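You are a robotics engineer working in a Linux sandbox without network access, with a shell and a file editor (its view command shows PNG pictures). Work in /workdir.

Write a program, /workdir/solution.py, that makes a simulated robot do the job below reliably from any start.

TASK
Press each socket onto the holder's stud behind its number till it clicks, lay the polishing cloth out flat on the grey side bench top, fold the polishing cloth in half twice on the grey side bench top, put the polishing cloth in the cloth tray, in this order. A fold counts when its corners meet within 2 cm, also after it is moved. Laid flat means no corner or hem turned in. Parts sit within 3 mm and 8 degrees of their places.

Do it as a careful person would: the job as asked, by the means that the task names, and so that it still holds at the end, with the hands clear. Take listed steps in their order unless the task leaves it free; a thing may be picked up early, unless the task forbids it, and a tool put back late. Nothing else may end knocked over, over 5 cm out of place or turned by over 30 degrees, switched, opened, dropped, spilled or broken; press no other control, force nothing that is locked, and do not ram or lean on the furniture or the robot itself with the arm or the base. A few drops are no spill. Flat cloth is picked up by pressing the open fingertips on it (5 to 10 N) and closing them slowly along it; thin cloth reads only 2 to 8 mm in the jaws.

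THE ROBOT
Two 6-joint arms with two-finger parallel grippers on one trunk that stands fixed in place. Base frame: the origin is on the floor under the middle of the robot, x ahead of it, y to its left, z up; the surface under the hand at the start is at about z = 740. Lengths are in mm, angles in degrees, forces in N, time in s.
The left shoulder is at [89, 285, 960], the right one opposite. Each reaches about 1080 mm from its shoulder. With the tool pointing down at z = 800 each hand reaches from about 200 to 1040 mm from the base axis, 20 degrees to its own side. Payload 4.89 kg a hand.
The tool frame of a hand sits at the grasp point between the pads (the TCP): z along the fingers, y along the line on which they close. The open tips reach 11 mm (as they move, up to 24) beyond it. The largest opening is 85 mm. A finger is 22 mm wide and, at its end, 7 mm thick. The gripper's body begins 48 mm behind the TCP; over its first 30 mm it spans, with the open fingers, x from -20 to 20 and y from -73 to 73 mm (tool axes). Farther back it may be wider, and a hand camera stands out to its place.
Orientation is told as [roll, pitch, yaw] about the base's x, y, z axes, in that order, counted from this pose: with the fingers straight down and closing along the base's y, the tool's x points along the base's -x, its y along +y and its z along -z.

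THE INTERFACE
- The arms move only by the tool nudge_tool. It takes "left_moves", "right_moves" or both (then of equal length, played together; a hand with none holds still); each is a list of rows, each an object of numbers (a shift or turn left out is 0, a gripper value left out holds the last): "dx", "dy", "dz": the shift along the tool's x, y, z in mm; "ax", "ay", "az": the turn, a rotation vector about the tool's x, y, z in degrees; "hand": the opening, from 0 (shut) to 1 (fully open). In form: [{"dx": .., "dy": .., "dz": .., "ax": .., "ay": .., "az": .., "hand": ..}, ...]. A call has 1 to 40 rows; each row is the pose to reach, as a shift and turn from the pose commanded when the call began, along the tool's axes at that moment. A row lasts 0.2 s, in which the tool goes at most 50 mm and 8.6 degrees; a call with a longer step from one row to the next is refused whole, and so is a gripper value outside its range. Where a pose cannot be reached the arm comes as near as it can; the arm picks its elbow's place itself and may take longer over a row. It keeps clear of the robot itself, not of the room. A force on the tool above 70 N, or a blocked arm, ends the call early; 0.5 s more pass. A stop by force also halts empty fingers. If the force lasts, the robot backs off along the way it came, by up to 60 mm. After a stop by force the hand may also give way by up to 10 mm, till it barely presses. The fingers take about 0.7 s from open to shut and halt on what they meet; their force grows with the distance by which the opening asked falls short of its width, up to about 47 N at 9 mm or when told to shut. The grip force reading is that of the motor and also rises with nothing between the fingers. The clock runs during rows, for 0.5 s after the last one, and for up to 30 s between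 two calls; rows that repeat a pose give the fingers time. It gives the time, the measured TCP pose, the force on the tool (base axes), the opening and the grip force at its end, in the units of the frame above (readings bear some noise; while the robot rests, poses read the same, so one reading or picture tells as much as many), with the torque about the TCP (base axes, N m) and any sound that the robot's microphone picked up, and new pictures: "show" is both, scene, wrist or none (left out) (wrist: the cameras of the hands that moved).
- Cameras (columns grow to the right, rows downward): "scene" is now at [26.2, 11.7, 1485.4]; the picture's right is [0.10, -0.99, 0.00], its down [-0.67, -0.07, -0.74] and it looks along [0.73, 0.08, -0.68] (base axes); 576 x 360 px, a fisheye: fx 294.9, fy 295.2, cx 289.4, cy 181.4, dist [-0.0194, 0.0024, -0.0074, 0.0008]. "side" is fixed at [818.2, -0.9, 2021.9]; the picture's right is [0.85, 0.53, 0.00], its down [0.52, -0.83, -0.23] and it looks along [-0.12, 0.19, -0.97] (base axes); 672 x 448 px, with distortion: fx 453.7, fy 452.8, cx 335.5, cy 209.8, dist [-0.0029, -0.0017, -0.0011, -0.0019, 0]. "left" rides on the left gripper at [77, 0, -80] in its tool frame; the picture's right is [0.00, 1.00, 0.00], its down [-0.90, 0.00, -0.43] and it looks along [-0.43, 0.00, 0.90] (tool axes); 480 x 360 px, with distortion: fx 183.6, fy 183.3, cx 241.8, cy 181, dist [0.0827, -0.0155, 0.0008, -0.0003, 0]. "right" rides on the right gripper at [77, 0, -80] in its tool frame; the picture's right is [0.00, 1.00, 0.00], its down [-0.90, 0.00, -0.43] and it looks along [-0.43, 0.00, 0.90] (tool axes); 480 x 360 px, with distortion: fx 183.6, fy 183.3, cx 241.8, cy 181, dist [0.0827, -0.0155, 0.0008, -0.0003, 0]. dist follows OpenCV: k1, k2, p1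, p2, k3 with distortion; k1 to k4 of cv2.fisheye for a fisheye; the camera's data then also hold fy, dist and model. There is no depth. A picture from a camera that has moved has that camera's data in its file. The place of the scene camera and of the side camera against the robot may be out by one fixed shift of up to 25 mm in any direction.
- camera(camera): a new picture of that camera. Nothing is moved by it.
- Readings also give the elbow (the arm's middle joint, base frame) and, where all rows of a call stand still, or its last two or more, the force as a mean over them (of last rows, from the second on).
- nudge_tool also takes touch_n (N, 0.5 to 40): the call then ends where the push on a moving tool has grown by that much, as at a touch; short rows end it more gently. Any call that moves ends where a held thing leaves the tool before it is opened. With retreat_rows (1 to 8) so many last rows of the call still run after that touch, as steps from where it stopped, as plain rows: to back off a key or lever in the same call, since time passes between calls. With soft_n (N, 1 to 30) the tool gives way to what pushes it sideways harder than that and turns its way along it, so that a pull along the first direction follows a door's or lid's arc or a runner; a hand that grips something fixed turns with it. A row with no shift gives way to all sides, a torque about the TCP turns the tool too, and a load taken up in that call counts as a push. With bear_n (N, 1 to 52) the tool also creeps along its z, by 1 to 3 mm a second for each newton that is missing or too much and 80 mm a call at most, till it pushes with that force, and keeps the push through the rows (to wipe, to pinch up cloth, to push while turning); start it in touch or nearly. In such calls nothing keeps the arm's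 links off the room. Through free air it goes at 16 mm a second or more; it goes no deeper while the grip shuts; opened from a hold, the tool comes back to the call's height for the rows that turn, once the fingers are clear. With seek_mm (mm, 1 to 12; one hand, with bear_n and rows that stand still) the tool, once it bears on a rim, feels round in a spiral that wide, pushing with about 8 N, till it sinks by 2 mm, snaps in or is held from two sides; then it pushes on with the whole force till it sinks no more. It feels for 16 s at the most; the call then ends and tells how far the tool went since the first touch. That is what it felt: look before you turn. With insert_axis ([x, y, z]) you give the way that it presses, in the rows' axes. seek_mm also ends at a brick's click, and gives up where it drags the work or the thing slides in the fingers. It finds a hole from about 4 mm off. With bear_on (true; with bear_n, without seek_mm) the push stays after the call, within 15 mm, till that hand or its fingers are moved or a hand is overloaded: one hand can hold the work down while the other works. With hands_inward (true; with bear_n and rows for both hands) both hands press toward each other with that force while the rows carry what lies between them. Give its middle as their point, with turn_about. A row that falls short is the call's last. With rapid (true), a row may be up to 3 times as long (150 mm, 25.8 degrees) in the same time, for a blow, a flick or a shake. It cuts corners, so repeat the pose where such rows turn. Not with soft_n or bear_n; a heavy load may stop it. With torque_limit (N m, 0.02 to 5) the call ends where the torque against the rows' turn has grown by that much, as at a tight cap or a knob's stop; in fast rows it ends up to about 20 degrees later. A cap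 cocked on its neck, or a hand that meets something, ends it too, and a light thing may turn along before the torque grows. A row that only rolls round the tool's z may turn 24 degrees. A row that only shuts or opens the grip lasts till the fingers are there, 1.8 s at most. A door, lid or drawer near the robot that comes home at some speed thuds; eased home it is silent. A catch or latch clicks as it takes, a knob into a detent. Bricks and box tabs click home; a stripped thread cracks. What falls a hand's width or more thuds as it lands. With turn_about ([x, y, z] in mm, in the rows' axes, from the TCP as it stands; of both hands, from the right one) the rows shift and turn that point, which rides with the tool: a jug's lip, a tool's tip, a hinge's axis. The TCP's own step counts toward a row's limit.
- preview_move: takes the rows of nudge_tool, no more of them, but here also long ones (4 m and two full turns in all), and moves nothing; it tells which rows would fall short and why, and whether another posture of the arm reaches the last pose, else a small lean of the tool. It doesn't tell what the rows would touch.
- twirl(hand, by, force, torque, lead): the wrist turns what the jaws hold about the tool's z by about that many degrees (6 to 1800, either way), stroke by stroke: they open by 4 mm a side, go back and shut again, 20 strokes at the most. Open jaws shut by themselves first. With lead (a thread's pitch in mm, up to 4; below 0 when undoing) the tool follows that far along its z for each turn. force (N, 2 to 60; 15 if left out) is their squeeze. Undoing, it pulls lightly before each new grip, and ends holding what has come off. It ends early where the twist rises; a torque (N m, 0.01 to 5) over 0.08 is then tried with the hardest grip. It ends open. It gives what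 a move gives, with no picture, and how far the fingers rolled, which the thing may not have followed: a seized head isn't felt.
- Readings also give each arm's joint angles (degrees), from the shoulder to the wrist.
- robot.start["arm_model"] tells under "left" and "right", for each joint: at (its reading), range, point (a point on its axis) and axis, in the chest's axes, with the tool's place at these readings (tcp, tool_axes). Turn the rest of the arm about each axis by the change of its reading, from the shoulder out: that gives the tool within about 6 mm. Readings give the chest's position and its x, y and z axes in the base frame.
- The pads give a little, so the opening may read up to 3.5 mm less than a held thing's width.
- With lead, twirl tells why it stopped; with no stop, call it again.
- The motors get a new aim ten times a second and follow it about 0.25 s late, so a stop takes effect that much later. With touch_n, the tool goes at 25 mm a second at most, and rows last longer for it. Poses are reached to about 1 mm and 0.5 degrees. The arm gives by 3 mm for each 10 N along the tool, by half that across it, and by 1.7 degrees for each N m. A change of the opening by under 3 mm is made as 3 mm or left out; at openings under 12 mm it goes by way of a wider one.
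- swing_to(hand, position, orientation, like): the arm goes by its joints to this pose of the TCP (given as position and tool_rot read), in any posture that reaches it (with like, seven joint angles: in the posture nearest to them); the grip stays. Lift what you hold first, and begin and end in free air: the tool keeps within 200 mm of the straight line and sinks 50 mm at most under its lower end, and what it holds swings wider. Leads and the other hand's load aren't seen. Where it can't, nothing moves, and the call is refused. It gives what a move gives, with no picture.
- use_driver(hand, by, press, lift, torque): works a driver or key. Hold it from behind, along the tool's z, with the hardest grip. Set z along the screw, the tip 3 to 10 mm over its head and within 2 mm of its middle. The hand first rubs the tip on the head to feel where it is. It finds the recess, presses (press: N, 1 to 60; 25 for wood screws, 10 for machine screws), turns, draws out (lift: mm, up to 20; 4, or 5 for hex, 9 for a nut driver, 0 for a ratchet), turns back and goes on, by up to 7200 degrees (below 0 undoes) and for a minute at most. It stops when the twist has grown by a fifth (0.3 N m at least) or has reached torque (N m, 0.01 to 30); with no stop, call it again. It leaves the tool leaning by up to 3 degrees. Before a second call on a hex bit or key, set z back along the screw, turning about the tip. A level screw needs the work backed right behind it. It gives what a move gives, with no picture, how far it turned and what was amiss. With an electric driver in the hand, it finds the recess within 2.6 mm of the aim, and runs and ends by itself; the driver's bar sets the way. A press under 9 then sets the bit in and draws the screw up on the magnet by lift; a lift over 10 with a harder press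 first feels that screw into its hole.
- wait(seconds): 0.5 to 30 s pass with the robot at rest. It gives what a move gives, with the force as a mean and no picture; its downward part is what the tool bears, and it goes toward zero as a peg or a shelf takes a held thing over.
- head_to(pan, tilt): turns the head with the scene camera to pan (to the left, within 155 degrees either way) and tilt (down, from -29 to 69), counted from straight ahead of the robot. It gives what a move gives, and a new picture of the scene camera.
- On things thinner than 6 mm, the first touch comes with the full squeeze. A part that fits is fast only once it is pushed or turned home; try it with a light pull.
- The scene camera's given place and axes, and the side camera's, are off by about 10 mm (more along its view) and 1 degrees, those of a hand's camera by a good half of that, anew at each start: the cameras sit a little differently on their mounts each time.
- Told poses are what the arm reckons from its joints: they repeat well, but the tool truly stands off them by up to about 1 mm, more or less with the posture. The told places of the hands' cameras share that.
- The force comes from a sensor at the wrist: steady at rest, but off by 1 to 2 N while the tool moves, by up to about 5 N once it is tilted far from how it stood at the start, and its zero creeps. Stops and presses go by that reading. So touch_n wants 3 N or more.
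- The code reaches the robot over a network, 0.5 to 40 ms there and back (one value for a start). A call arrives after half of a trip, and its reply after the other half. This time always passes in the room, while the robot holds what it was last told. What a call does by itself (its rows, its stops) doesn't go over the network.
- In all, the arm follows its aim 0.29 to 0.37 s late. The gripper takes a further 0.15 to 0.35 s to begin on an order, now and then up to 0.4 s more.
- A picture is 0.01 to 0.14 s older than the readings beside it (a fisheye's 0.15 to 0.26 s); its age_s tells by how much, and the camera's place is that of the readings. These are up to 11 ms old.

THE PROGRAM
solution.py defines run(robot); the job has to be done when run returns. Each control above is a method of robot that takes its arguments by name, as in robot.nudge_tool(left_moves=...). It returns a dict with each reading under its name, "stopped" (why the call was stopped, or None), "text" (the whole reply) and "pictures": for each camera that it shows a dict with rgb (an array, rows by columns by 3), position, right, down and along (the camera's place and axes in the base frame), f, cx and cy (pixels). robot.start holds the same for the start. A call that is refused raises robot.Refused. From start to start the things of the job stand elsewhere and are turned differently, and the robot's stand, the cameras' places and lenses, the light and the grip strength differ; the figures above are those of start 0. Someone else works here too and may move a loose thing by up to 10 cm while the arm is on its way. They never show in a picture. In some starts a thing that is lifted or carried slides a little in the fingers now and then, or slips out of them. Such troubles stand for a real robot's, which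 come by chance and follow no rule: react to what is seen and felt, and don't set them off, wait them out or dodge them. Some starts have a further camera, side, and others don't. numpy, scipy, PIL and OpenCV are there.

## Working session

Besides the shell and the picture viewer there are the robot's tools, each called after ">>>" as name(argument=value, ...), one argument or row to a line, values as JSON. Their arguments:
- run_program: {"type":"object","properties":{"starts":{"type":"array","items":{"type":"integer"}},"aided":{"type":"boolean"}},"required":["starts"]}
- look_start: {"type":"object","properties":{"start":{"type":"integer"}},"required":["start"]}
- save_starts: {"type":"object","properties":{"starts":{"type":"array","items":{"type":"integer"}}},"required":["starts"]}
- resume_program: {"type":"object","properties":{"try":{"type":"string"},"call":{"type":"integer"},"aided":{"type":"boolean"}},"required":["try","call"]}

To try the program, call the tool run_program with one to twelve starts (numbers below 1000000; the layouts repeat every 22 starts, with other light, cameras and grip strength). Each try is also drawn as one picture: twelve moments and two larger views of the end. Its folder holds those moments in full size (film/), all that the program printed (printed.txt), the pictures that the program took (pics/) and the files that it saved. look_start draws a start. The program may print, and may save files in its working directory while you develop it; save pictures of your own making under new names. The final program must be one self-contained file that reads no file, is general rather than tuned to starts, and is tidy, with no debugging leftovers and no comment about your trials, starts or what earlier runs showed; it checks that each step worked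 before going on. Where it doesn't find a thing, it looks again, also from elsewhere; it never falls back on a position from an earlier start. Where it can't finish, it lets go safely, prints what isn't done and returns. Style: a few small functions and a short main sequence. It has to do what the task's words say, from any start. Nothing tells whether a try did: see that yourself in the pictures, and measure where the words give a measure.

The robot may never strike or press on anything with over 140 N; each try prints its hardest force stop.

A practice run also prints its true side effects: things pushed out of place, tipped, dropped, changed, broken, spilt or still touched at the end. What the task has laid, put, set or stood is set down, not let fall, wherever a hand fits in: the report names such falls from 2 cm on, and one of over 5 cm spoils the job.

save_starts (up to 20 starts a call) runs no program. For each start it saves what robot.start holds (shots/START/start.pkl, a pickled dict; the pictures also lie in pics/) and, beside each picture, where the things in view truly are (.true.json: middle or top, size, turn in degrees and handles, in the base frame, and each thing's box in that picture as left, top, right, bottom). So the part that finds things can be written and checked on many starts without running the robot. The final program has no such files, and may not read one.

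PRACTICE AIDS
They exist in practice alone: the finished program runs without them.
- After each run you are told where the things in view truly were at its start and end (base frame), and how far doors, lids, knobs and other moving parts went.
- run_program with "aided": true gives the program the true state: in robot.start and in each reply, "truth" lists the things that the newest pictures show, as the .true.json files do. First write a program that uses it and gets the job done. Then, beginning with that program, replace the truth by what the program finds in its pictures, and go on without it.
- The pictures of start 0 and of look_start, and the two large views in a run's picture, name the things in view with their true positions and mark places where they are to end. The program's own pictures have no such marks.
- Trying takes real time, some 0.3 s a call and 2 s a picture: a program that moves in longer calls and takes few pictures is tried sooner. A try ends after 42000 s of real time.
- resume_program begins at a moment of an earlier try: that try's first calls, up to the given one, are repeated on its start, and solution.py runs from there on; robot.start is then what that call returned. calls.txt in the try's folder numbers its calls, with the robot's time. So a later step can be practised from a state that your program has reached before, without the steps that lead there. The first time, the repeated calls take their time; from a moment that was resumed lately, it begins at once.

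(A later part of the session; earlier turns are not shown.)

```bash
cd /workdir; cat > tile.py <<'E'
import sys,cv2,numpy as np,glob,os
# tile.py out cols scale files...
out,cols,sc=sys.argv[1],int(sys.argv[2]),float(sys.argv[3])
ims=[]
for f in sys.argv[4:]:
    im=cv2.imread(f); im=cv2.resize(im,None,fx=sc,fy=sc,interpolation=cv2.INTER_CUBIC if sc>1 else cv2.INTER_AREA)
    cv2.putText(im,os.path.basename(f)[:-4],(4,16),0,0.5,(0,255,0),1); ims.append(im)
H=max(i.shape[0] for i in ims);W=max(i.shape[1] for i in ims)
ims=[cv2.copyMakeBorder(i,0,H-i.shape[0],0,W-i.shape[1],0) for i in ims]
while len(ims)%cols: ims.append(np.zeros_like(ims[0]))
cv2.imwrite(out,np.vstack([np.hstack(ims[r:r+cols]) for r in range(0,len(ims),cols)]))
E
P=runs/003_start16/pics; python3 tile.py pics/a.png 3 1.3 $P/00{1,2,3,5,6,8,9}_left.png $P/01{0,2,3,5,6}_left.png
```

```text
(no output)
```

View /workdir/pics/a.png

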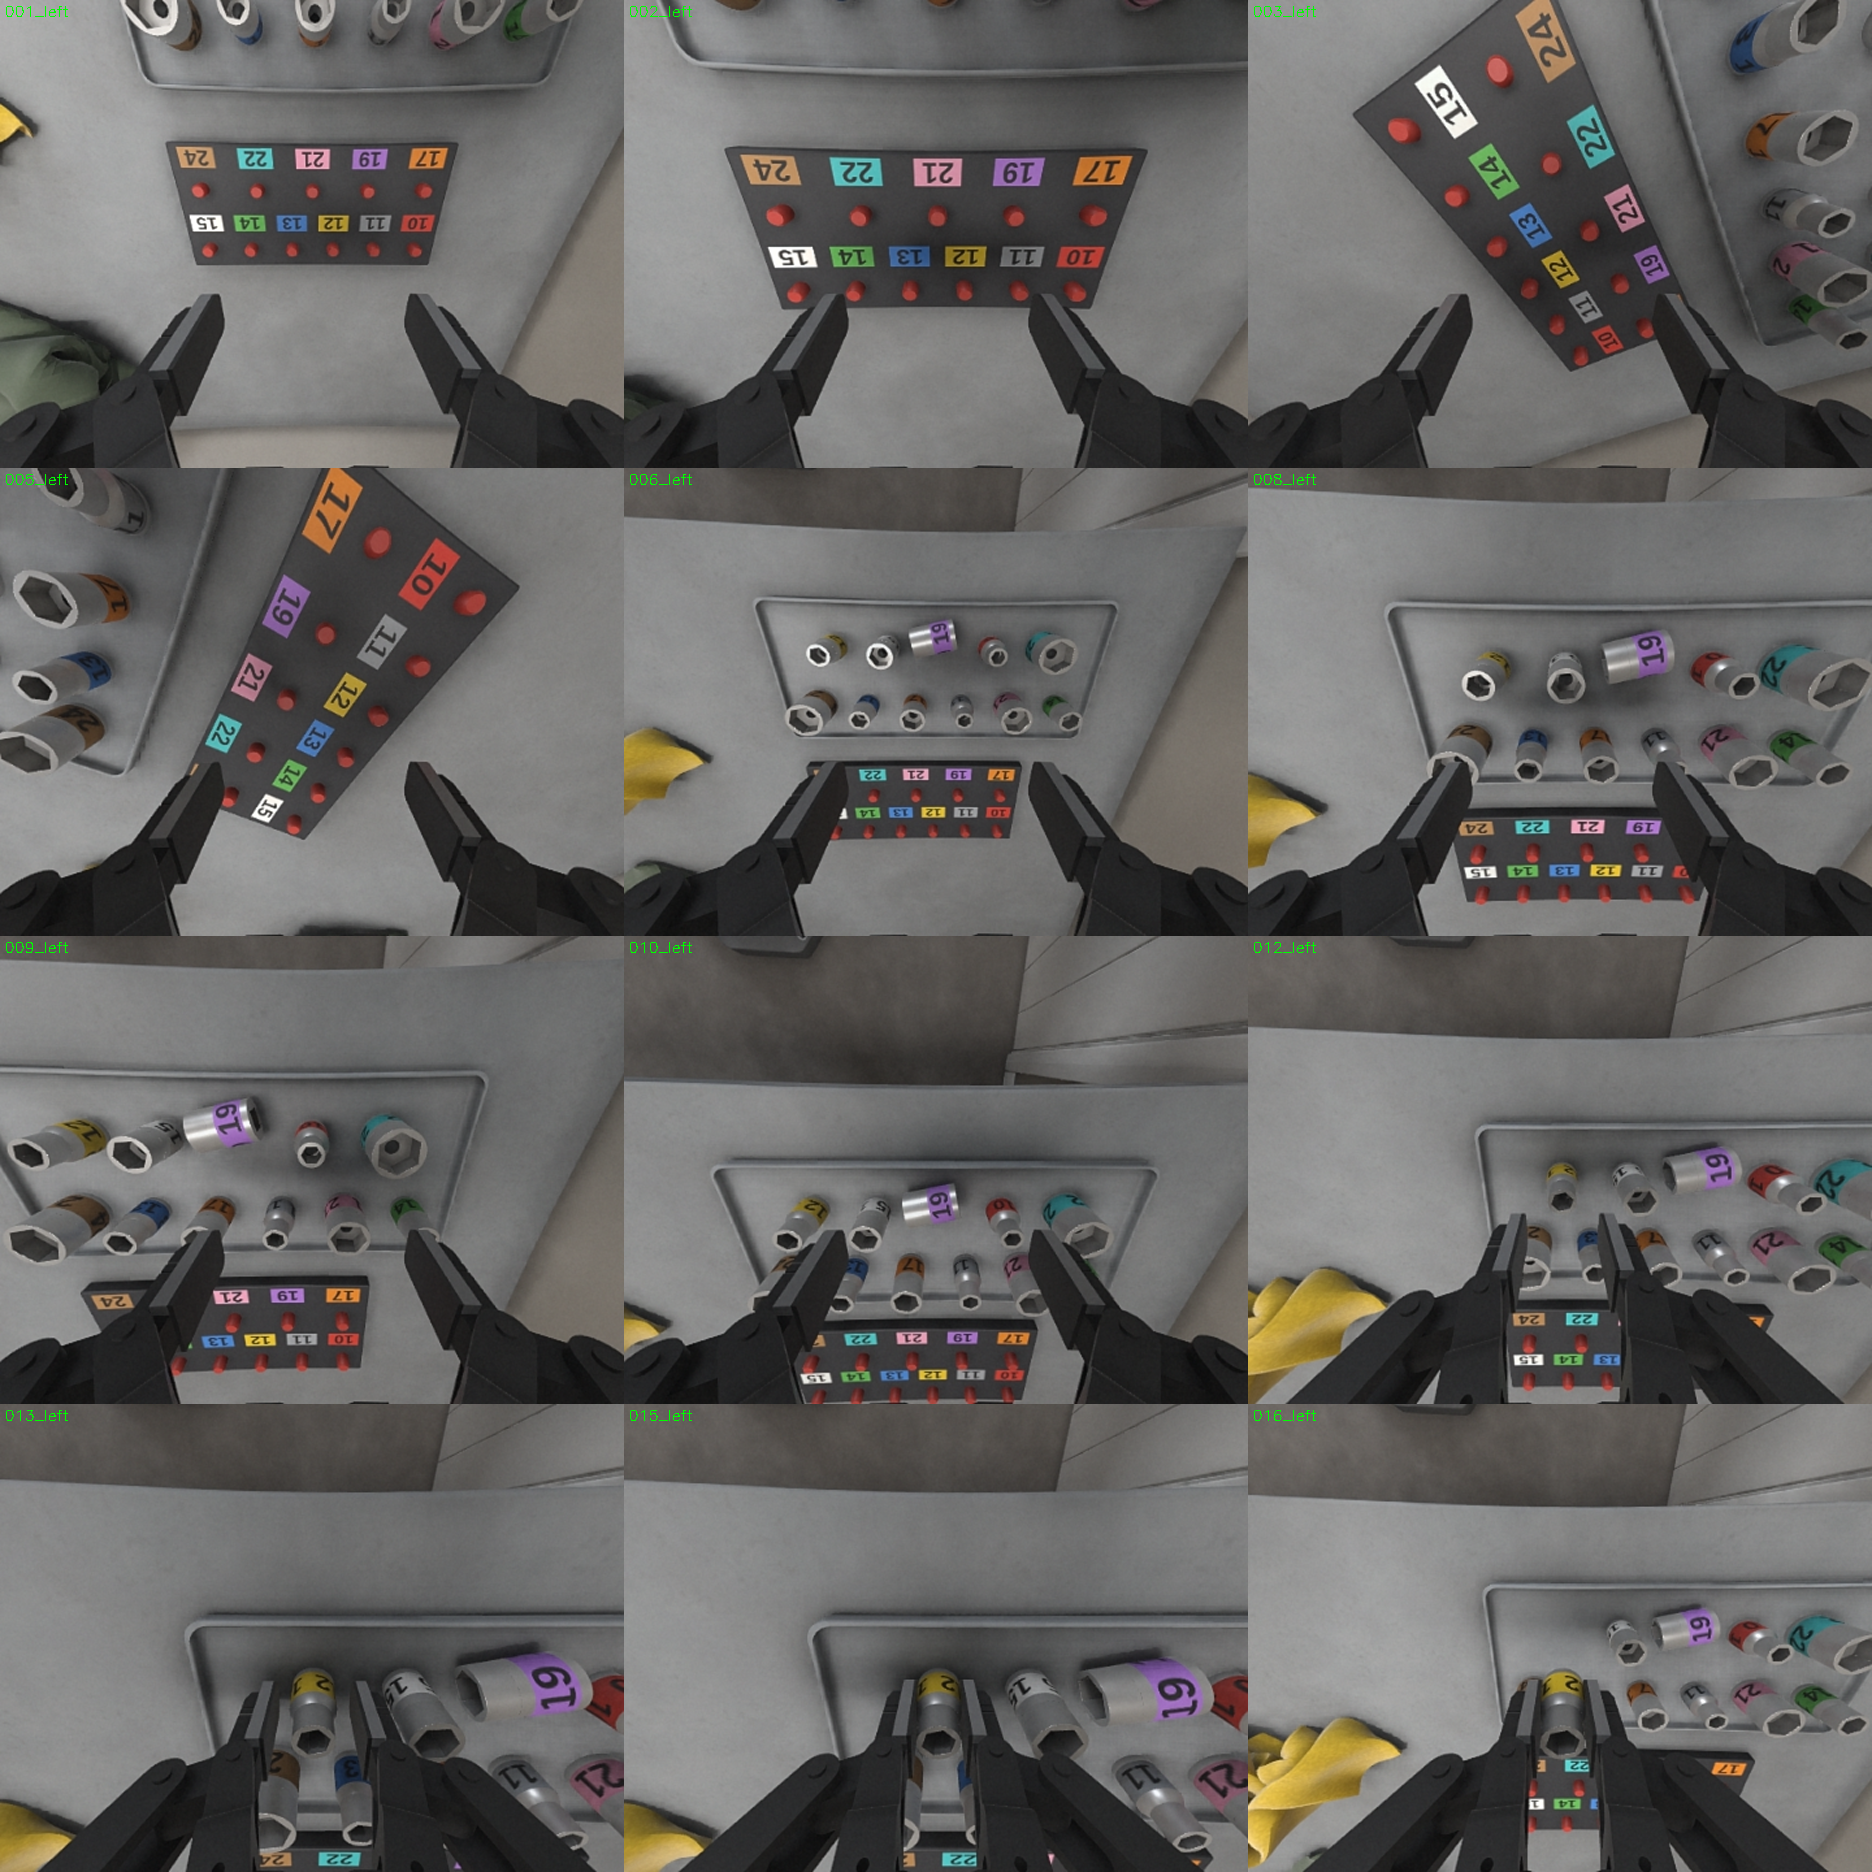

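```bash
cd /workdir; cat > base.py <<'E'
import math, time, pickle
import cv2
import numpy as np
from scipy.spatial.transform import Rotation as Rot

DOWN = np.diag([-1.0, 1.0, -1.0])
HANDS=('left','right')
def rot(yaw=0.0, pitch=0.0, roll=0.0):
    return Rot.from_euler("xyz", [roll, pitch, yaw], degrees=True).as_matrix() @ DOWN
def angle(A,B): return np.degrees(Rot.from_matrix(A.T @ B).magnitude())

class Bot:
    def __init__(self, robot):
        self.robot = robot
        self.last = robot.start
        self.aim = {h:self.pose(h) for h in HANDS}
        self.keep=[]
    def pose(self, h):
        r, p, y = self.last[h + "_tool_rot"]
        return np.array(self.last[h + "_position"], float), rot(y, p, r)
    def go(self, *legs, step=45, turn=8, hold=0, **kw):
        """legs: dicts hand -> (p,R,gap)"""
        hands=[h for h in HANDS if any(h in l for l in legs)]
        now={h:self.aim[h] for h in hands}
        track=[]
        for leg in legs:
            to={}
            for h in hands:
                p,R,g=leg.get(h,(None,None,None))
                to[h]=(now[h][0] if p is None else np.array(p,float), now[h][1] if R is None else R, g)
            n=leg.get('n') or max(1,*(math.ceil(max(np.linalg.norm(to[h][0]-now[h][0])/step, angle(now[h][1],to[h][1])/turn)) for h in hands))
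            for i in range(1,n+1):
                track.append({h:(now[h][0]+(to[h][0]-now[h][0])*i/n, now[h][1]@Rot.from_rotvec(Rot.from_matrix(now[h][1].T@to[h][1]).as_rotvec()*i/n).as_matrix(), to[h][2]) for h in hands})
            now={h:to[h][:2] for h in hands}
        track+=[track[-1]]*hold
        for k in range(0,len(track),40):
            part=track[k:k+40]; moves={}
            for h in hands:
                p0,R0=self.aim[h]; rows=[]
                for t in part:
                    p,R,g=t[h]
                    row=dict(zip(("dx","dy","dz","ax","ay","az"),map(float,(*(R0.T@(p-p0)),*Rot.from_matrix(R0.T@R).as_rotvec(degrees=True)))))
                    if g is not None: row['hand']=float(np.clip(g/85,0,1))
                    rows.append(row)
                moves[h+'_moves']=rows
            t0=time.time()
            self.last=self.robot.nudge_tool(**moves,**kw)
            for h in hands:
                self.aim[h]=part[-1][h][:2]
                p,R=self.pose(h)
                if self.last['stopped'] or 'bear_n' in kw or np.linalg.norm(p-self.aim[h][0])>4 or angle(R,self.aim[h][1])>3: self.aim[h]=(p,R)
                self.say(h,f'{time.time()-t0:.1f}s aim={np.round(part[-1][h][0],1)}')
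            if self.last.get('pictures'): self.keep.append(self.last)
            if self.last['stopped']: break
        return self.last
    def move(self,h,p=None,R=None,gap=None,**kw): return self.go({h:(p,R,gap)},**kw)
    def shot(self,c):
        r=self.robot.camera(camera=c); self.keep.append(r); return r
    def save(self): pickle.dump(self.keep,open('keep.pkl','wb'))
    def truth(self,name,r=None):
        return [t for t in (r or self.last).get('truth',[]) if t['name']==name][0]
    def say(self, h, note=''):
        r = self.last
        print(f"t={r['time']:.1f} {h[0]} p={r[h+'_position']} r={r[h+'_tool_rot']} F={r[h+'_contact_force']} gap={r[h+'_finger_gap']} gf={r[h+'_grasp_force']} stop={r['stopped']} {note}", [l for l in r['text'].split('\n') if not l.startswith(('left','right','time','chest','head'))] or '')
E
cat > solution.py <<'E'
import sys,os
sys.path.insert(0,'/workdir')
from base import *
def run(robot):
    b=Bot(robot)
    c=b.truth('polishing cloth'); m=np.array(c['centre']); c0=np.array(c['own_corners'][0])
    # tip lengths
    spot=np.array([m[0]-130,m[1]+130,0])
    b.go({'left':(spot+[0,0,800],rot(0),85),'right':([560,-300,1000],rot(0),None)})
    for g in (85,60,45,30,15,0):
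        b.move('left',spot+[0,0,772],rot(0),g,hold=3)
        b.move('left',spot+[0,0,745],touch_n=4,step=3)
        b.move('left',spot+[0,0,775],rot(0))
    b.move('left',[m[0]+20,m[1],950],rot(0),85,show='both')
    b.move('left',[m[0]+20,m[1]+60,850],rot(0),85,show='wrist')
    b.move('left',[m[0]+20,m[1]-60,850],rot(0),85,show='wrist')
    d=np.array([-0.1,-1,0]); p=c0+d*25
    b.move('left',[p[0],p[1],850],rot(0),40)
    b.move('left',[p[0],p[1],768],rot(0),40,show='wrist')
    b.go(*[{'left':(None,None,g),'n':1} for g in (40,40,40,40,40,35,30,25,20,15,10,5,0,0,0)],bear_n=7,show='wrist')
    b.move('left',[p[0],p[1],850],rot(0),show='both',step=20)
    b.move('left',[m[0],m[1]+60,1000],rot(0),show='both',step=30)
    r=b.move('left',[m[0],m[1]+60,1250],rot(0),show='both',step=30,hold=5)
    print(b.truth('polishing cloth'))
    b.shot('side')
    b.move('right',[m[0],m[1]-200,1050],rot(90,-70),show='both')
    print(b.truth('polishing cloth'))
    b.save()
E
```

```text
(no output)
```

>>> run_program(
  starts=[4],
  aided=true,
)

```text
start 4: the program ran to its end; ended at 52 s after 30 calls; force stops 0; side effects: none; picture: runs/004_start4/film.png
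truly, at the start (base frame, mm): ten millimetre socket middle [620.0, 449.0, 763.0], turned -90.0 degrees; eleven millimetre socket middle [680.0, 425.0, 763.0], turned -53.0 degrees; twelve millimetre socket middle [620.0, 303.0, 763.0], turned -16.0 degrees; thirteen millimetre socket middle [680.0, 328.0, 763.0], turned 21.0 degrees; fourteen millimetre socket middle [680.0, 522.0, 763.0], turned 58.0 degrees; fifteen millimetre socket middle [620.0, 352.0, 763.0], turned 95.0 degrees; seventeen millimetre socket middle [680.0, 376.0, 763.0], turned 132.0 degrees; nineteen millimetre socket middle [620.0, 400.0, 763.0], turned 169.0 degrees; twenty-one millimetre socket middle [680.0, 473.0, 763.0], turned -154.0 degrees; twenty-two millimetre socket middle [620.0, 497.0, 763.0], turned -117.0 degrees; twenty-four millimetre socket middle [680.0, 279.0, 763.0], turned -80.0 degrees; polishing cloth middle [750.0, 8.0, 760.0], its own corners [[759.0, 138.0, 741.0], [740.0, 18.0, 741.0], [692.0, -115.0, 741.0], [739.0, -96.0, 752.0]], 20% lying open; grey side bench top top [863.0, 95.0, 740.0], turned -90.0 degrees; cloth tray inside top [718.0, -279.0, 744.0], turned -80.0 degrees; draining pan middle [650.0, 400.0, 746.0], turned -90.0 degrees; socket holder middle [820.0, 375.0, 751.0], turned -90.0 degrees
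truly, at the end (base frame, mm): ten millimetre socket middle [620.0, 449.0, 763.0], turned -90.0 degrees; eleven millimetre socket middle [680.0, 425.0, 763.0], turned -53.0 degrees; twelve millimetre socket middle [620.0, 303.0, 763.0], turned -16.0 degrees; thirteen millimetre socket middle [680.0, 328.0, 763.0], turned 21.0 degrees; fourteen millimetre socket middle [680.0, 522.0, 763.0], turned 58.0 degrees; fifteen millimetre socket middle [620.0, 352.0, 763.0], turned 95.0 degrees; seventeen millimetre socket middle [680.0, 376.0, 763.0], turned 132.0 degrees; nineteen millimetre socket middle [620.0, 400.0, 763.0], turned 169.0 degrees; twenty-one millimetre socket middle [680.0, 473.0, 763.0], turned -154.0 degrees; twenty-two millimetre socket middle [620.0, 497.0, 763.0], turned -117.0 degrees; twenty-four millimetre socket middle [680.0, 279.0, 763.0], turned -80.0 degrees; polishing cloth middle [753.0, 20.0, 756.0], its own corners [[747.0, 162.0, 741.0], [744.0, 28.0, 741.0], [691.0, -105.0, 741.0], [758.0, -87.0, 744.0]], 21% lying open; grey side bench top top [863.0, 95.0, 740.0], turned -90.0 degrees; cloth tray inside top [718.0, -279.0, 744.0], turned -80.0 degrees; cloth tray middle [718.0, -279.0, 757.0], turned -80.0 degrees
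6.6 stop=None 0.9s aim=[620. 138. 772.] 
t=27.4 l p=[620.4, 138.0, 763.6] r=[0.0, 0.1, -0.1] F=[-0.3, -0.4, 0.7] gap=0.0 gf=27.0 stop=stopped in row 5 (left hand): the force on the tool changed by as much as was asked; the commanded pose now lies on the row's line, as far along as the tool got 1.1s aim=[620. 138. 745.] ["stopped in row 5 (left hand): the force on the tool changed by as much as was asked; the commanded pose now lies on the row's line, as far along as the tool got"]
t=28.3 l p=[619.0, 138.0, 775.0] r=[0.0, 0.0, -0.1] F=[-0.1, -0.2, -0.1] gap=0.0 gf=27.5 stop=None 0.6s aim=[620. 138. 775.] 
t=30.1 l p=[768.5, 8.9, 950.1] r=[-0.2, 0.2, 0.0] F=[0.5, -0.2, -0.2] gap=85.0 gf=0.1 stop=None 2.5s aim=[770.   8. 950.] 
t=31.4 l p=[769.0, 68.5, 849.8] r=[-0.4, 0.0, 0.0] F=[0.1, 0.5, 0.2] gap=85.0 gf=0.1 stop=None 1.2s aim=[770.  68. 850.] 
t=32.6 l p=[769.6, -52.0, 850.4] r=[-0.1, 0.1, 0.0] F=[1.0, -0.4, -0.5] gap=85.0 gf=0.1 stop=None 1.2s aim=[770. -52. 850.] 
t=35.0 l p=[755.9, 112.6, 849.3] r=[-0.3, -0.1, 0.0] F=[-0.4, -0.5, 0.4] gap=40.2 gf=0.0 stop=None 1.4s aim=[756.5 113.  850. ] 
t=36.2 l p=[756.3, 112.6, 768.9] r=[-0.3, -0.1, 0.0] F=[0.3, 0.1, 1.5] gap=40.2 gf=0.3 stop=None 2.9s aim=[756.5 113.  768. ] 
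t=42.0 l p=[756.9, 112.2, 767.9] r=[-0.5, -0.1, -0.2] F=[-0.1, -1.5, 6.7] gap=0.0 gf=29.7 stop=None 18.1s aim=[756.5 113.  768. ] 
t=44.5 l p=[755.8, 113.6, 846.8] r=[0.5, -0.1, 0.3] F=[0.6, 0.3, -0.3] gap=0.0 gf=30.1 stop=None 5.8s aim=[756.5 113.  850. ] 
t=46.4 l p=[749.3, 67.8, 996.5] r=[0.5, -0.1, 0.3] F=[0.1, 0.2, -0.2] gap=0.0 gf=29.8 stop=None 2.5s aim=[ 750.   68. 1000.] 
t=48.6 l p=[748.6, 66.8, 1198.8] r=[0.2, -0.4, 0.3] F=[0.0, 0.5, -0.3] gap=0.0 gf=29.4 stop=None 2.8s aim=[ 750.   68. 1250.] 
{'name': 'polishing cloth', 'centre': [753.0, 20.0, 756.0], 'corners': [[781.0, -85.0, 748.0], [803.0, 102.0, 745.0], [734.0, 171.0, 746.0], [671.0, -99.0, 758.0]], 'top_z': 801.0, 'own_corners': [[747.0, 162.0, 741.0], [744.0, 28.0, 741.0], [691.0, -105.0, 741.0], [758.0, -87.0, 744.0]], 'lies_open': 0.21}
t=52.2 r p=[750.2, -191.4, 1051.4] r=[-0.2, -69.9, 90.1] F=[-3.8, -2.1, 0.0] gap=85.0 gf=0.1 stop=None 4.0s aim=[ 750. -192. 1050.] 
{'name': 'polishing cloth', 'centre': [753.0, 20.0, 756.0], 'corners': [[781.0, -85.0, 748.0], [803.0, 102.0, 745.0], [734.0, 171.0, 746.0], [671.0, -99.0, 758.0]], 'top_z': 801.0, 'own_corners': [[747.0, 162.0, 741.0], [744.0, 28.0, 741.0], [691.0, -105.0, 741.0], [758.0, -87.0, 744.0]], 'lies_open': 0.21}
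```

```bash
cd /workdir; cut -c1-170 runs/004_start4/printed.txt | head -24; P=runs/004_start4/pics; ls $P/*.png | wc -l;  python3 tile.py pics/a.png 3 1.2 $(ls $P/*left.png | tail -n +2 | head -7) $(ls $P/*right.png | tail -n 1) $(ls $P/*scene.png | tail -n 1)
```

```text
t=2.9 l p=[619.4, 138.9, 800.7] r=[0.0, 0.1, -0.1] F=[1.0, 0.3, -0.1] gap=85.0 gf=0.1 stop=None 2.0s aim=[620. 138. 800.] 
t=2.9 r p=[559.5, -299.8, 1000.5] r=[0.0, 0.0, 0.0] F=[0.2, 0.0, 0.2] gap=85.0 gf=0.2 stop=None 2.0s aim=[ 560. -300. 1000.] 
t=5.2 l p=[619.7, 137.8, 772.1] r=[0.0, 0.1, -0.1] F=[0.4, 0.6, 0.1] gap=85.0 gf=0.2 stop=None 1.4s aim=[620. 138. 772.] 
t=7.7 l p=[619.7, 137.9, 750.3] r=[0.0, 0.1, -0.1] F=[0.3, 0.1, 0.4] gap=85.0 gf=0.1 stop=stopped in row 9 (left hand): the force on the tool changed by as much as was as
t=8.5 l p=[620.7, 138.3, 774.3] r=[0.0, 0.1, -0.1] F=[0.6, 0.2, 0.1] gap=85.0 gf=0.0 stop=None 0.6s aim=[620. 138. 775.] 
t=10.0 l p=[620.6, 137.8, 772.2] r=[0.0, 0.1, -0.1] F=[0.5, 0.0, -0.1] gap=60.5 gf=0.1 stop=None 0.9s aim=[620. 138. 772.] 
t=11.9 l p=[620.8, 137.9, 758.3] r=[0.0, 0.1, -0.1] F=[0.8, 0.5, 1.0] gap=60.5 gf=0.0 stop=stopped in row 7 (left hand): the force on the tool changed by as much as was a
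t=12.7 l p=[619.2, 138.0, 775.0] r=[0.1, -0.4, 0.5] F=[0.5, -0.1, -0.7] gap=60.5 gf=0.0 stop=None 1.0s aim=[620. 138. 775.] 
t=14.2 l p=[619.4, 137.9, 771.7] r=[0.1, -0.4, 0.5] F=[0.0, -0.5, -0.2] gap=45.2 gf=0.0 stop=None 0.9s aim=[620. 138. 772.] 
t=15.8 l p=[619.6, 137.9, 761.3] r=[0.1, -0.4, 0.5] F=[0.3, 0.4, 0.4] gap=45.2 gf=0.0 stop=stopped in row 6 (left hand): the force on the tool changed by as much as was a
t=16.7 l p=[620.3, 138.0, 775.0] r=[0.0, 0.1, -0.1] F=[0.5, 0.3, -0.4] gap=45.2 gf=0.0 stop=None 0.6s aim=[620. 138. 775.] 
t=18.1 l p=[620.1, 138.1, 772.0] r=[0.0, 0.1, 0.0] F=[0.7, 0.5, 0.0] gap=30.4 gf=0.1 stop=None 0.8s aim=[620. 138. 772.] 
t=19.7 l p=[619.9, 138.0, 763.0] r=[0.0, 0.1, 0.0] F=[0.7, 0.0, 1.0] gap=30.4 gf=0.0 stop=stopped in row 5 (left hand): the force on the tool changed by as much as was as
t=20.6 l p=[619.7, 138.1, 774.7] r=[0.0, 0.1, 0.0] F=[0.5, 0.4, -0.2] gap=30.4 gf=0.2 stop=None 0.6s aim=[620. 138. 775.] 
t=22.0 l p=[619.9, 138.0, 771.7] r=[0.0, 0.1, 0.0] F=[0.3, 0.1, -0.1] gap=15.2 gf=0.0 stop=None 0.8s aim=[620. 138. 772.] 
t=23.6 l p=[620.0, 138.0, 763.7] r=[0.0, 0.1, -0.1] F=[0.3, 0.3, 0.2] gap=15.2 gf=0.1 stop=stopped in row 5 (left hand): the force on the tool changed by as much as was a
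t=24.4 l p=[619.7, 138.1, 775.3] r=[0.0, 0.0, -0.1] F=[0.3, -0.1, 0.4] gap=15.2 gf=0.1 stop=None 0.9s aim=[620. 138. 775.] 
t=25.9 l p=[620.5, 138.2, 772.2] r=[0.0, 0.0, -0.1] F=[0.4, -0.4, 0.3] gap=0.0 gf=26.6 stop=None 0.9s aim=[620. 138. 772.] 
t=27.4 l p=[620.4, 138.0, 763.6] r=[0.0, 0.1, -0.1] F=[-0.3, -0.4, 0.7] gap=0.0 gf=27.0 stop=stopped in row 5 (left hand): the force on the tool changed by as much as was
t=28.3 l p=[619.0, 138.0, 775.0] r=[0.0, 0.0, -0.1] F=[-0.1, -0.2, -0.1] gap=0.0 gf=27.5 stop=None 0.6s aim=[620. 138. 775.] 
t=30.1 l p=[768.5, 8.9, 950.1] r=[-0.2, 0.2, 0.0] F=[0.5, -0.2, -0.2] gap=85.0 gf=0.1 stop=None 2.5s aim=[770.   8. 950.] 
t=31.4 l p=[769.0, 68.5, 849.8] r=[-0.4, 0.0, 0.0] F=[0.1, 0.5, 0.2] gap=85.0 gf=0.1 stop=None 1.2s aim=[770.  68. 850.] 
t=32.6 l p=[769.6, -52.0, 850.4] r=[-0.1, 0.1, 0.0] F=[1.0, -0.4, -0.5] gap=85.0 gf=0.1 stop=None 1.2s aim=[770. -52. 850.] 
t=35.0 l p=[755.9, 112.6, 849.3] r=[-0.3, -0.1, 0.0] F=[-0.4, -0.5, 0.4] gap=40.2 gf=0.0 stop=None 1.4s aim=[756.5 113.  850. ] 
19
```

View /workdir/pics/a.png

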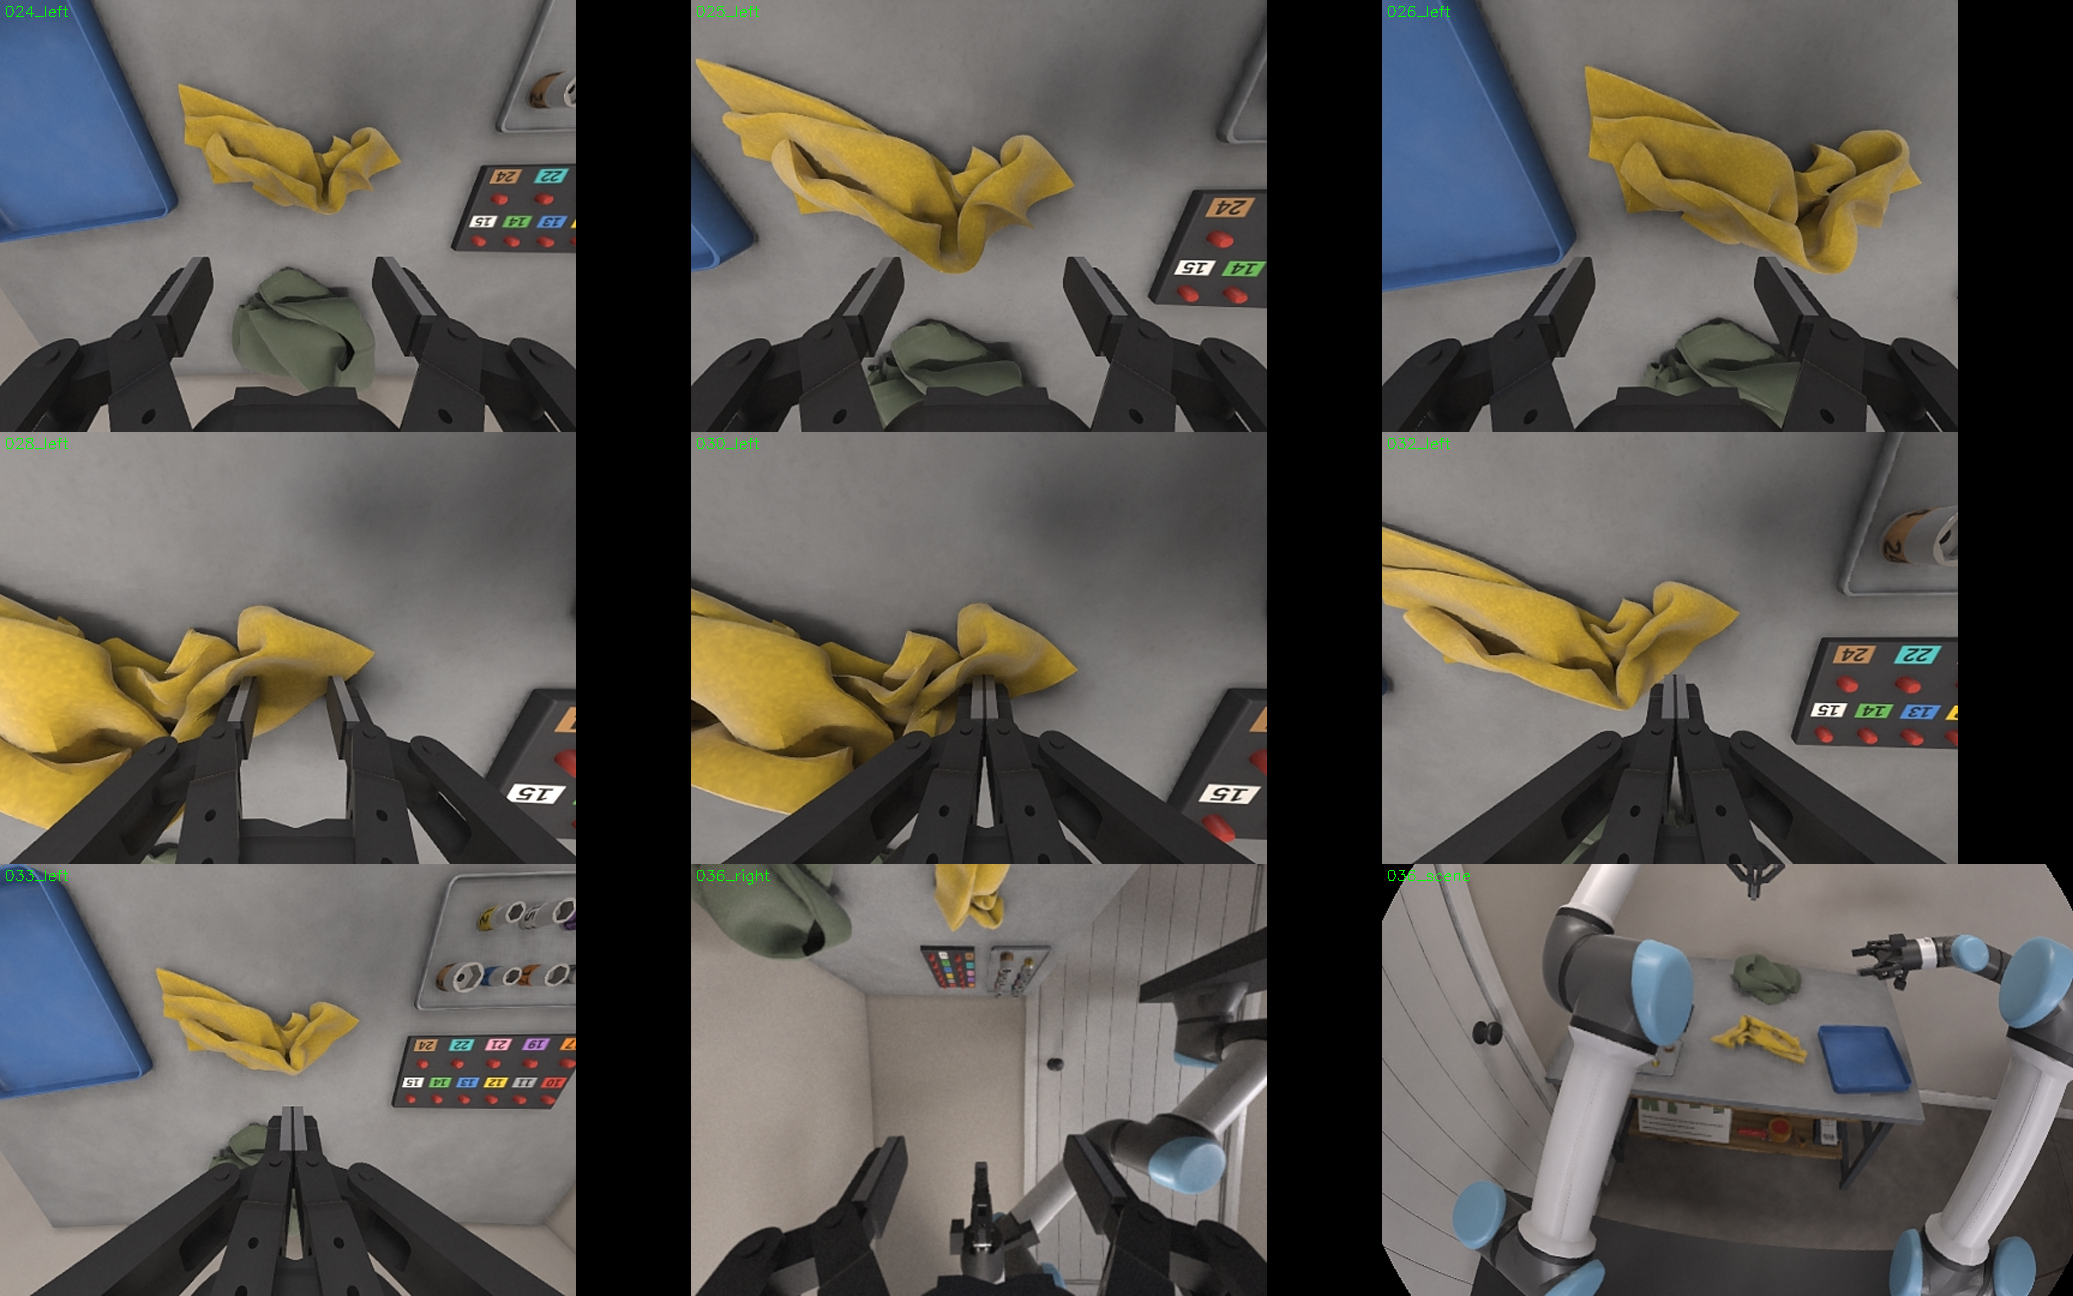

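```bash
cd /workdir; cat >> base.py <<'E'

def tip(gap): return float(np.interp(gap,[0,15,30,45,60,85],[23.7,23.7,23,21.3,18.3,10.5]))
def pinch(b,h,p,yaw,gap,force=7,per=3,z=748,show='wrist'):
    b.move(h,[p[0],p[1],max(830,b.aim[h][0][2]-100)],rot(yaw),gap)
    b.move(h,[p[0],p[1],z+tip(gap)],rot(yaw),gap,step=25)
    b.go({h:(None,None,gap),'n':3},bear_n=force,show=show)
    b.go(*[{h:(None,None,g),'n':1} for g in list(np.arange(gap-per,0,-per))+[0,0]],bear_n=force,show=show)
    return b.last[h+'_finger_gap']
E
cat > solution.py <<'E'
import sys,os
sys.path.insert(0,'/workdir')
from base import *
def run(robot):
    b=Bot(robot)
    c=b.truth('polishing cloth'); m=np.array(c['centre']); c0=np.array(c['own_corners'][2])
    b.go({'left':([560,400,1000],rot(0),None)})
    p=c0+[18,25,0]
    for gap,f in ((50,7),(60,10),(70,14)):
        g=pinch(b,'right',p,0,gap,f)
        b.move('right',[p[0],p[1],850],rot(0),show='wrist',step=20)
        print(b.truth('polishing cloth'))
        if b.last['right_finger_gap']>0.5: break
    b.move('right',[m[0]-50,m[1]-30,1000],rot(0),show='both',step=30)
    r=b.move('right',[m[0]-100,m[1]-30,1220],rot(0),show='both',step=30,hold=5)
    print(b.truth('polishing cloth'))
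    b.shot('side')
    b.move('left',[m[0]-100,m[1]+200,1020],rot(-90,-70),show='both')
    print(b.truth('polishing cloth'))
    for y in (45,90):
        b.move('right',None,rot(y),hold=5,show='scene'); b.shot('left')
        print(b.truth('polishing cloth'))
    b.save()
E
```

```text
(no output)
```

>>> run_program(
  starts=[4],
  aided=true,
)

```text
start 4: the program ran to its end; ended at 36 s after 14 calls; force stops 0; side effects: sk cloth is still touched; picture: runs/005_start4/film.png
truly, at the start (base frame, mm): ten millimetre socket middle [620.0, 449.0, 763.0], turned -90.0 degrees; eleven millimetre socket middle [680.0, 425.0, 763.0], turned -53.0 degrees; twelve millimetre socket middle [620.0, 303.0, 763.0], turned -16.0 degrees; thirteen millimetre socket middle [680.0, 328.0, 763.0], turned 21.0 degrees; fourteen millimetre socket middle [680.0, 522.0, 763.0], turned 58.0 degrees; fifteen millimetre socket middle [620.0, 352.0, 763.0], turned 95.0 degrees; seventeen millimetre socket middle [680.0, 376.0, 763.0], turned 132.0 degrees; nineteen millimetre socket middle [620.0, 400.0, 763.0], turned 169.0 degrees; twenty-one millimetre socket middle [680.0, 473.0, 763.0], turned -154.0 degrees; twenty-two millimetre socket middle [620.0, 497.0, 763.0], turned -117.0 degrees; twenty-four millimetre socket middle [680.0, 279.0, 763.0], turned -80.0 degrees; polishing cloth middle [750.0, 8.0, 760.0], its own corners [[759.0, 138.0, 741.0], [740.0, 18.0, 741.0], [692.0, -115.0, 741.0], [739.0, -96.0, 752.0]], 20% lying open; grey side bench top top [863.0, 95.0, 740.0], turned -90.0 degrees; cloth tray inside top [718.0, -279.0, 744.0], turned -80.0 degrees; draining pan middle [650.0, 400.0, 746.0], turned -90.0 degrees; socket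 holder middle [820.0, 375.0, 751.0], turned -90.0 degrees
truly, at the end (base frame, mm): ten millimetre socket middle [620.0, 449.0, 763.0], turned -90.0 degrees; eleven millimetre socket middle [680.0, 425.0, 763.0], turned -53.0 degrees; twelve millimetre socket middle [620.0, 303.0, 763.0], turned -16.0 degrees; thirteen millimetre socket middle [680.0, 328.0, 763.0], turned 21.0 degrees; fourteen millimetre socket middle [680.0, 522.0, 763.0], turned 58.0 degrees; fifteen millimetre socket middle [620.0, 352.0, 763.0], turned 95.0 degrees; seventeen millimetre socket middle [680.0, 376.0, 763.0], turned 132.0 degrees; nineteen millimetre socket middle [620.0, 400.0, 763.0], turned 169.0 degrees; twenty-one millimetre socket middle [680.0, 473.0, 763.0], turned -154.0 degrees; twenty-two millimetre socket middle [620.0, 497.0, 763.0], turned -117.0 degrees; twenty-four millimetre socket middle [680.0, 279.0, 763.0], turned -80.0 degrees; polishing cloth middle [640.0, -13.0, 1051.0], its own corners [[665.0, 14.0, 907.0], [652.0, 0.0, 872.0], [715.0, -44.0, 1123.0], [656.0, -3.0, 1198.0]], 11% lying open; grey side bench top top [863.0, 95.0, 740.0], turned -90.0 degrees; cloth tray inside top [718.0, -279.0, 744.0], turned -80.0 degrees; draining pan middle [650.0, 400.0, 746.0], turned -90.0 degrees; socket holder middle [820.0, 375.0, 751.0], turned -90.0 degrees
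 stop=None 4.9s aim=[710.  -90.  768.3] 
t=20.2 r p=[710.6, -90.2, 768.8] r=[-0.1, -0.6, -0.2] F=[1.1, 0.1, 6.2] gap=7.4 gf=16.2 stop=None 68.0s aim=[710.8 -89.8 764.1] 
t=21.9 r p=[710.2, -90.0, 846.7] r=[0.3, 0.7, 0.3] F=[0.1, -0.2, -0.2] gap=2.7 gf=37.3 stop=None 7.4s aim=[710. -90. 850.] 
{'name': 'polishing cloth', 'centre': [749.0, -1.0, 775.0], 'corners': [[759.0, -105.0, 821.0], [758.0, 139.0, 741.0], [745.0, 149.0, 743.0], [695.0, -133.0, 753.0]], 'top_z': 845.0, 'own_corners': [[758.0, 139.0, 741.0], [739.0, 17.0, 741.0], [707.0, -134.0, 741.0], [727.0, -90.0, 828.0]], 'lies_open': 0.19}
t=23.8 r p=[700.9, -22.1, 996.4] r=[0.2, 0.7, 0.3] F=[0.2, -0.4, -0.3] gap=2.7 gf=37.1 stop=None 9.3s aim=[ 700.  -22. 1000.] 
t=27.0 r p=[653.6, -22.6, 1217.3] r=[0.2, 0.7, 0.3] F=[0.4, -0.3, -0.3] gap=2.7 gf=36.8 stop=None 12.4s aim=[ 650.  -22. 1220.] 
{'name': 'polishing cloth', 'centre': [664.0, -8.0, 1053.0], 'corners': [[610.0, -61.0, 1114.0], [692.0, -59.0, 978.0], [717.0, 33.0, 906.0], [588.0, 24.0, 899.0]], 'top_z': 1215.0, 'own_corners': [[691.0, -34.0, 910.0], [682.0, -20.0, 874.0], [638.0, -77.0, 1115.0], [670.0, -22.0, 1198.0]], 'lies_open': 0.1}
t=30.5 l p=[650.0, 208.5, 1020.5] r=[0.4, -70.1, -90.2] F=[0.2, 1.0, 0.6] gap=85.0 gf=0.0 stop=None 12.3s aim=[ 650.  208. 1020.] 
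{'name': 'polishing cloth', 'centre': [664.0, -7.0, 1053.0], 'corners': [[609.0, -61.0, 1114.0], [693.0, -58.0, 978.0], [716.0, 36.0, 907.0], [588.0, 23.0, 899.0]], 'top_z': 1216.0, 'own_corners': [[691.0, -31.0, 910.0], [683.0, -20.0, 875.0], [637.0, -78.0, 1116.0], [670.0, -22.0, 1199.0]], 'lies_open': 0.1}
t=33.4 r p=[653.9, -22.2, 1216.9] r=[-0.3, 0.1, 44.7] F=[0.3, -0.1, -0.3] gap=2.7 gf=36.7 stop=None 13.8s aim=[ 653.6  -22.6 1217.3] 
{'name': 'polishing cloth', 'centre': [651.0, -4.0, 1052.0], 'corners': [[652.0, -81.0, 1114.0], [709.0, -19.0, 977.0], [658.0, 65.0, 906.0], [575.0, -33.0, 898.0]], 'top_z': 1215.0, 'own_corners': [[687.0, -1.0, 908.0], [674.0, -2.0, 873.0], [683.0, -75.0, 1117.0], [667.0, -9.0, 1198.0]], 'lies_open': 0.11}
t=36.3 r p=[654.0, -22.3, 1217.0] r=[-0.3, 0.1, 89.7] F=[0.1, 0.0, 0.1] gap=2.7 gf=36.4 stop=None 15.8s aim=[ 653.6  -22.6 1217.3] 
{'name': 'polishing cloth', 'centre': [640.0, -13.0, 1052.0], 'corners': [[601.0, -89.0, 899.0], [715.0, -44.0, 1123.0], [671.0, 29.0, 1192.0], [597.0, 40.0, 904.0]], 'top_z': 1216.0, 'own_corners': [[664.0, 13.0, 907.0], [652.0, 0.0, 872.0], [715.0, -44.0, 1123.0], [656.0, -3.0, 1198.0]], 'lies_open': 0.11}
```

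```bash
cd /workdir; cut -c1-170 runs/005_start4/printed.txt | head -8; P=runs/005_start4/pics; ls $P/*.png | xargs -n1 basename | tr '\n' ' ';  python3 tile.py pics/a.png 3 1.1 $(ls $P/*right.png | tail -n +2 | head -5) $(ls $P/*left.png | tail -n 3) $(ls $P/*scene.png | tail -n 1)
```

```text
t=1.1 l p=[559.3, 400.6, 1000.0] r=[-0.2, -0.1, 0.0] F=[0.1, -0.1, -0.4] gap=85.0 gf=0.1 stop=None 0.8s aim=[ 560.  400. 1000.] 
t=2.5 r p=[710.2, -88.9, 988.6] r=[0.0, 0.1, 0.0] F=[0.0, 0.1, 0.3] gap=50.3 gf=0.0 stop=None 0.9s aim=[710.  -90.  987.7] 
t=5.0 r p=[710.1, -90.0, 768.5] r=[0.0, 0.1, 0.0] F=[0.0, -0.2, 0.4] gap=50.3 gf=0.0 stop=None 2.4s aim=[710.  -90.  768.3] 
t=6.2 r p=[710.8, -89.8, 764.1] r=[0.3, -0.1, 0.0] F=[0.2, -0.6, 6.2] gap=50.3 gf=0.5 stop=None 4.9s aim=[710.  -90.  768.3] 
t=20.2 r p=[710.6, -90.2, 768.8] r=[-0.1, -0.6, -0.2] F=[1.1, 0.1, 6.2] gap=7.4 gf=16.2 stop=None 68.0s aim=[710.8 -89.8 764.1] 
t=21.9 r p=[710.2, -90.0, 846.7] r=[0.3, 0.7, 0.3] F=[0.1, -0.2, -0.2] gap=2.7 gf=37.3 stop=None 7.4s aim=[710. -90. 850.] 
{'name': 'polishing cloth', 'centre': [749.0, -1.0, 775.0], 'corners': [[759.0, -105.0, 821.0], [758.0, 139.0, 741.0], [745.0, 149.0, 743.0], [695.0, -133.0, 753.0]], 'to
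t=23.8 r p=[700.9, -22.1, 996.4] r=[0.2, 0.7, 0.3] F=[0.2, -0.4, -0.3] gap=2.7 gf=37.1 stop=None 9.3s aim=[ 700.  -22. 1000.] 
000_left.png 000_right.png 000_scene.png 000_side.png 004_right.png 006_right.png 008_right.png 009_right.png 009_scene.png 010_right.png 010_scene.png 011_side.png 012_left.png 012_scene.png 013_scene.png 014_left.png 015_scene.png 016_left.png 
```

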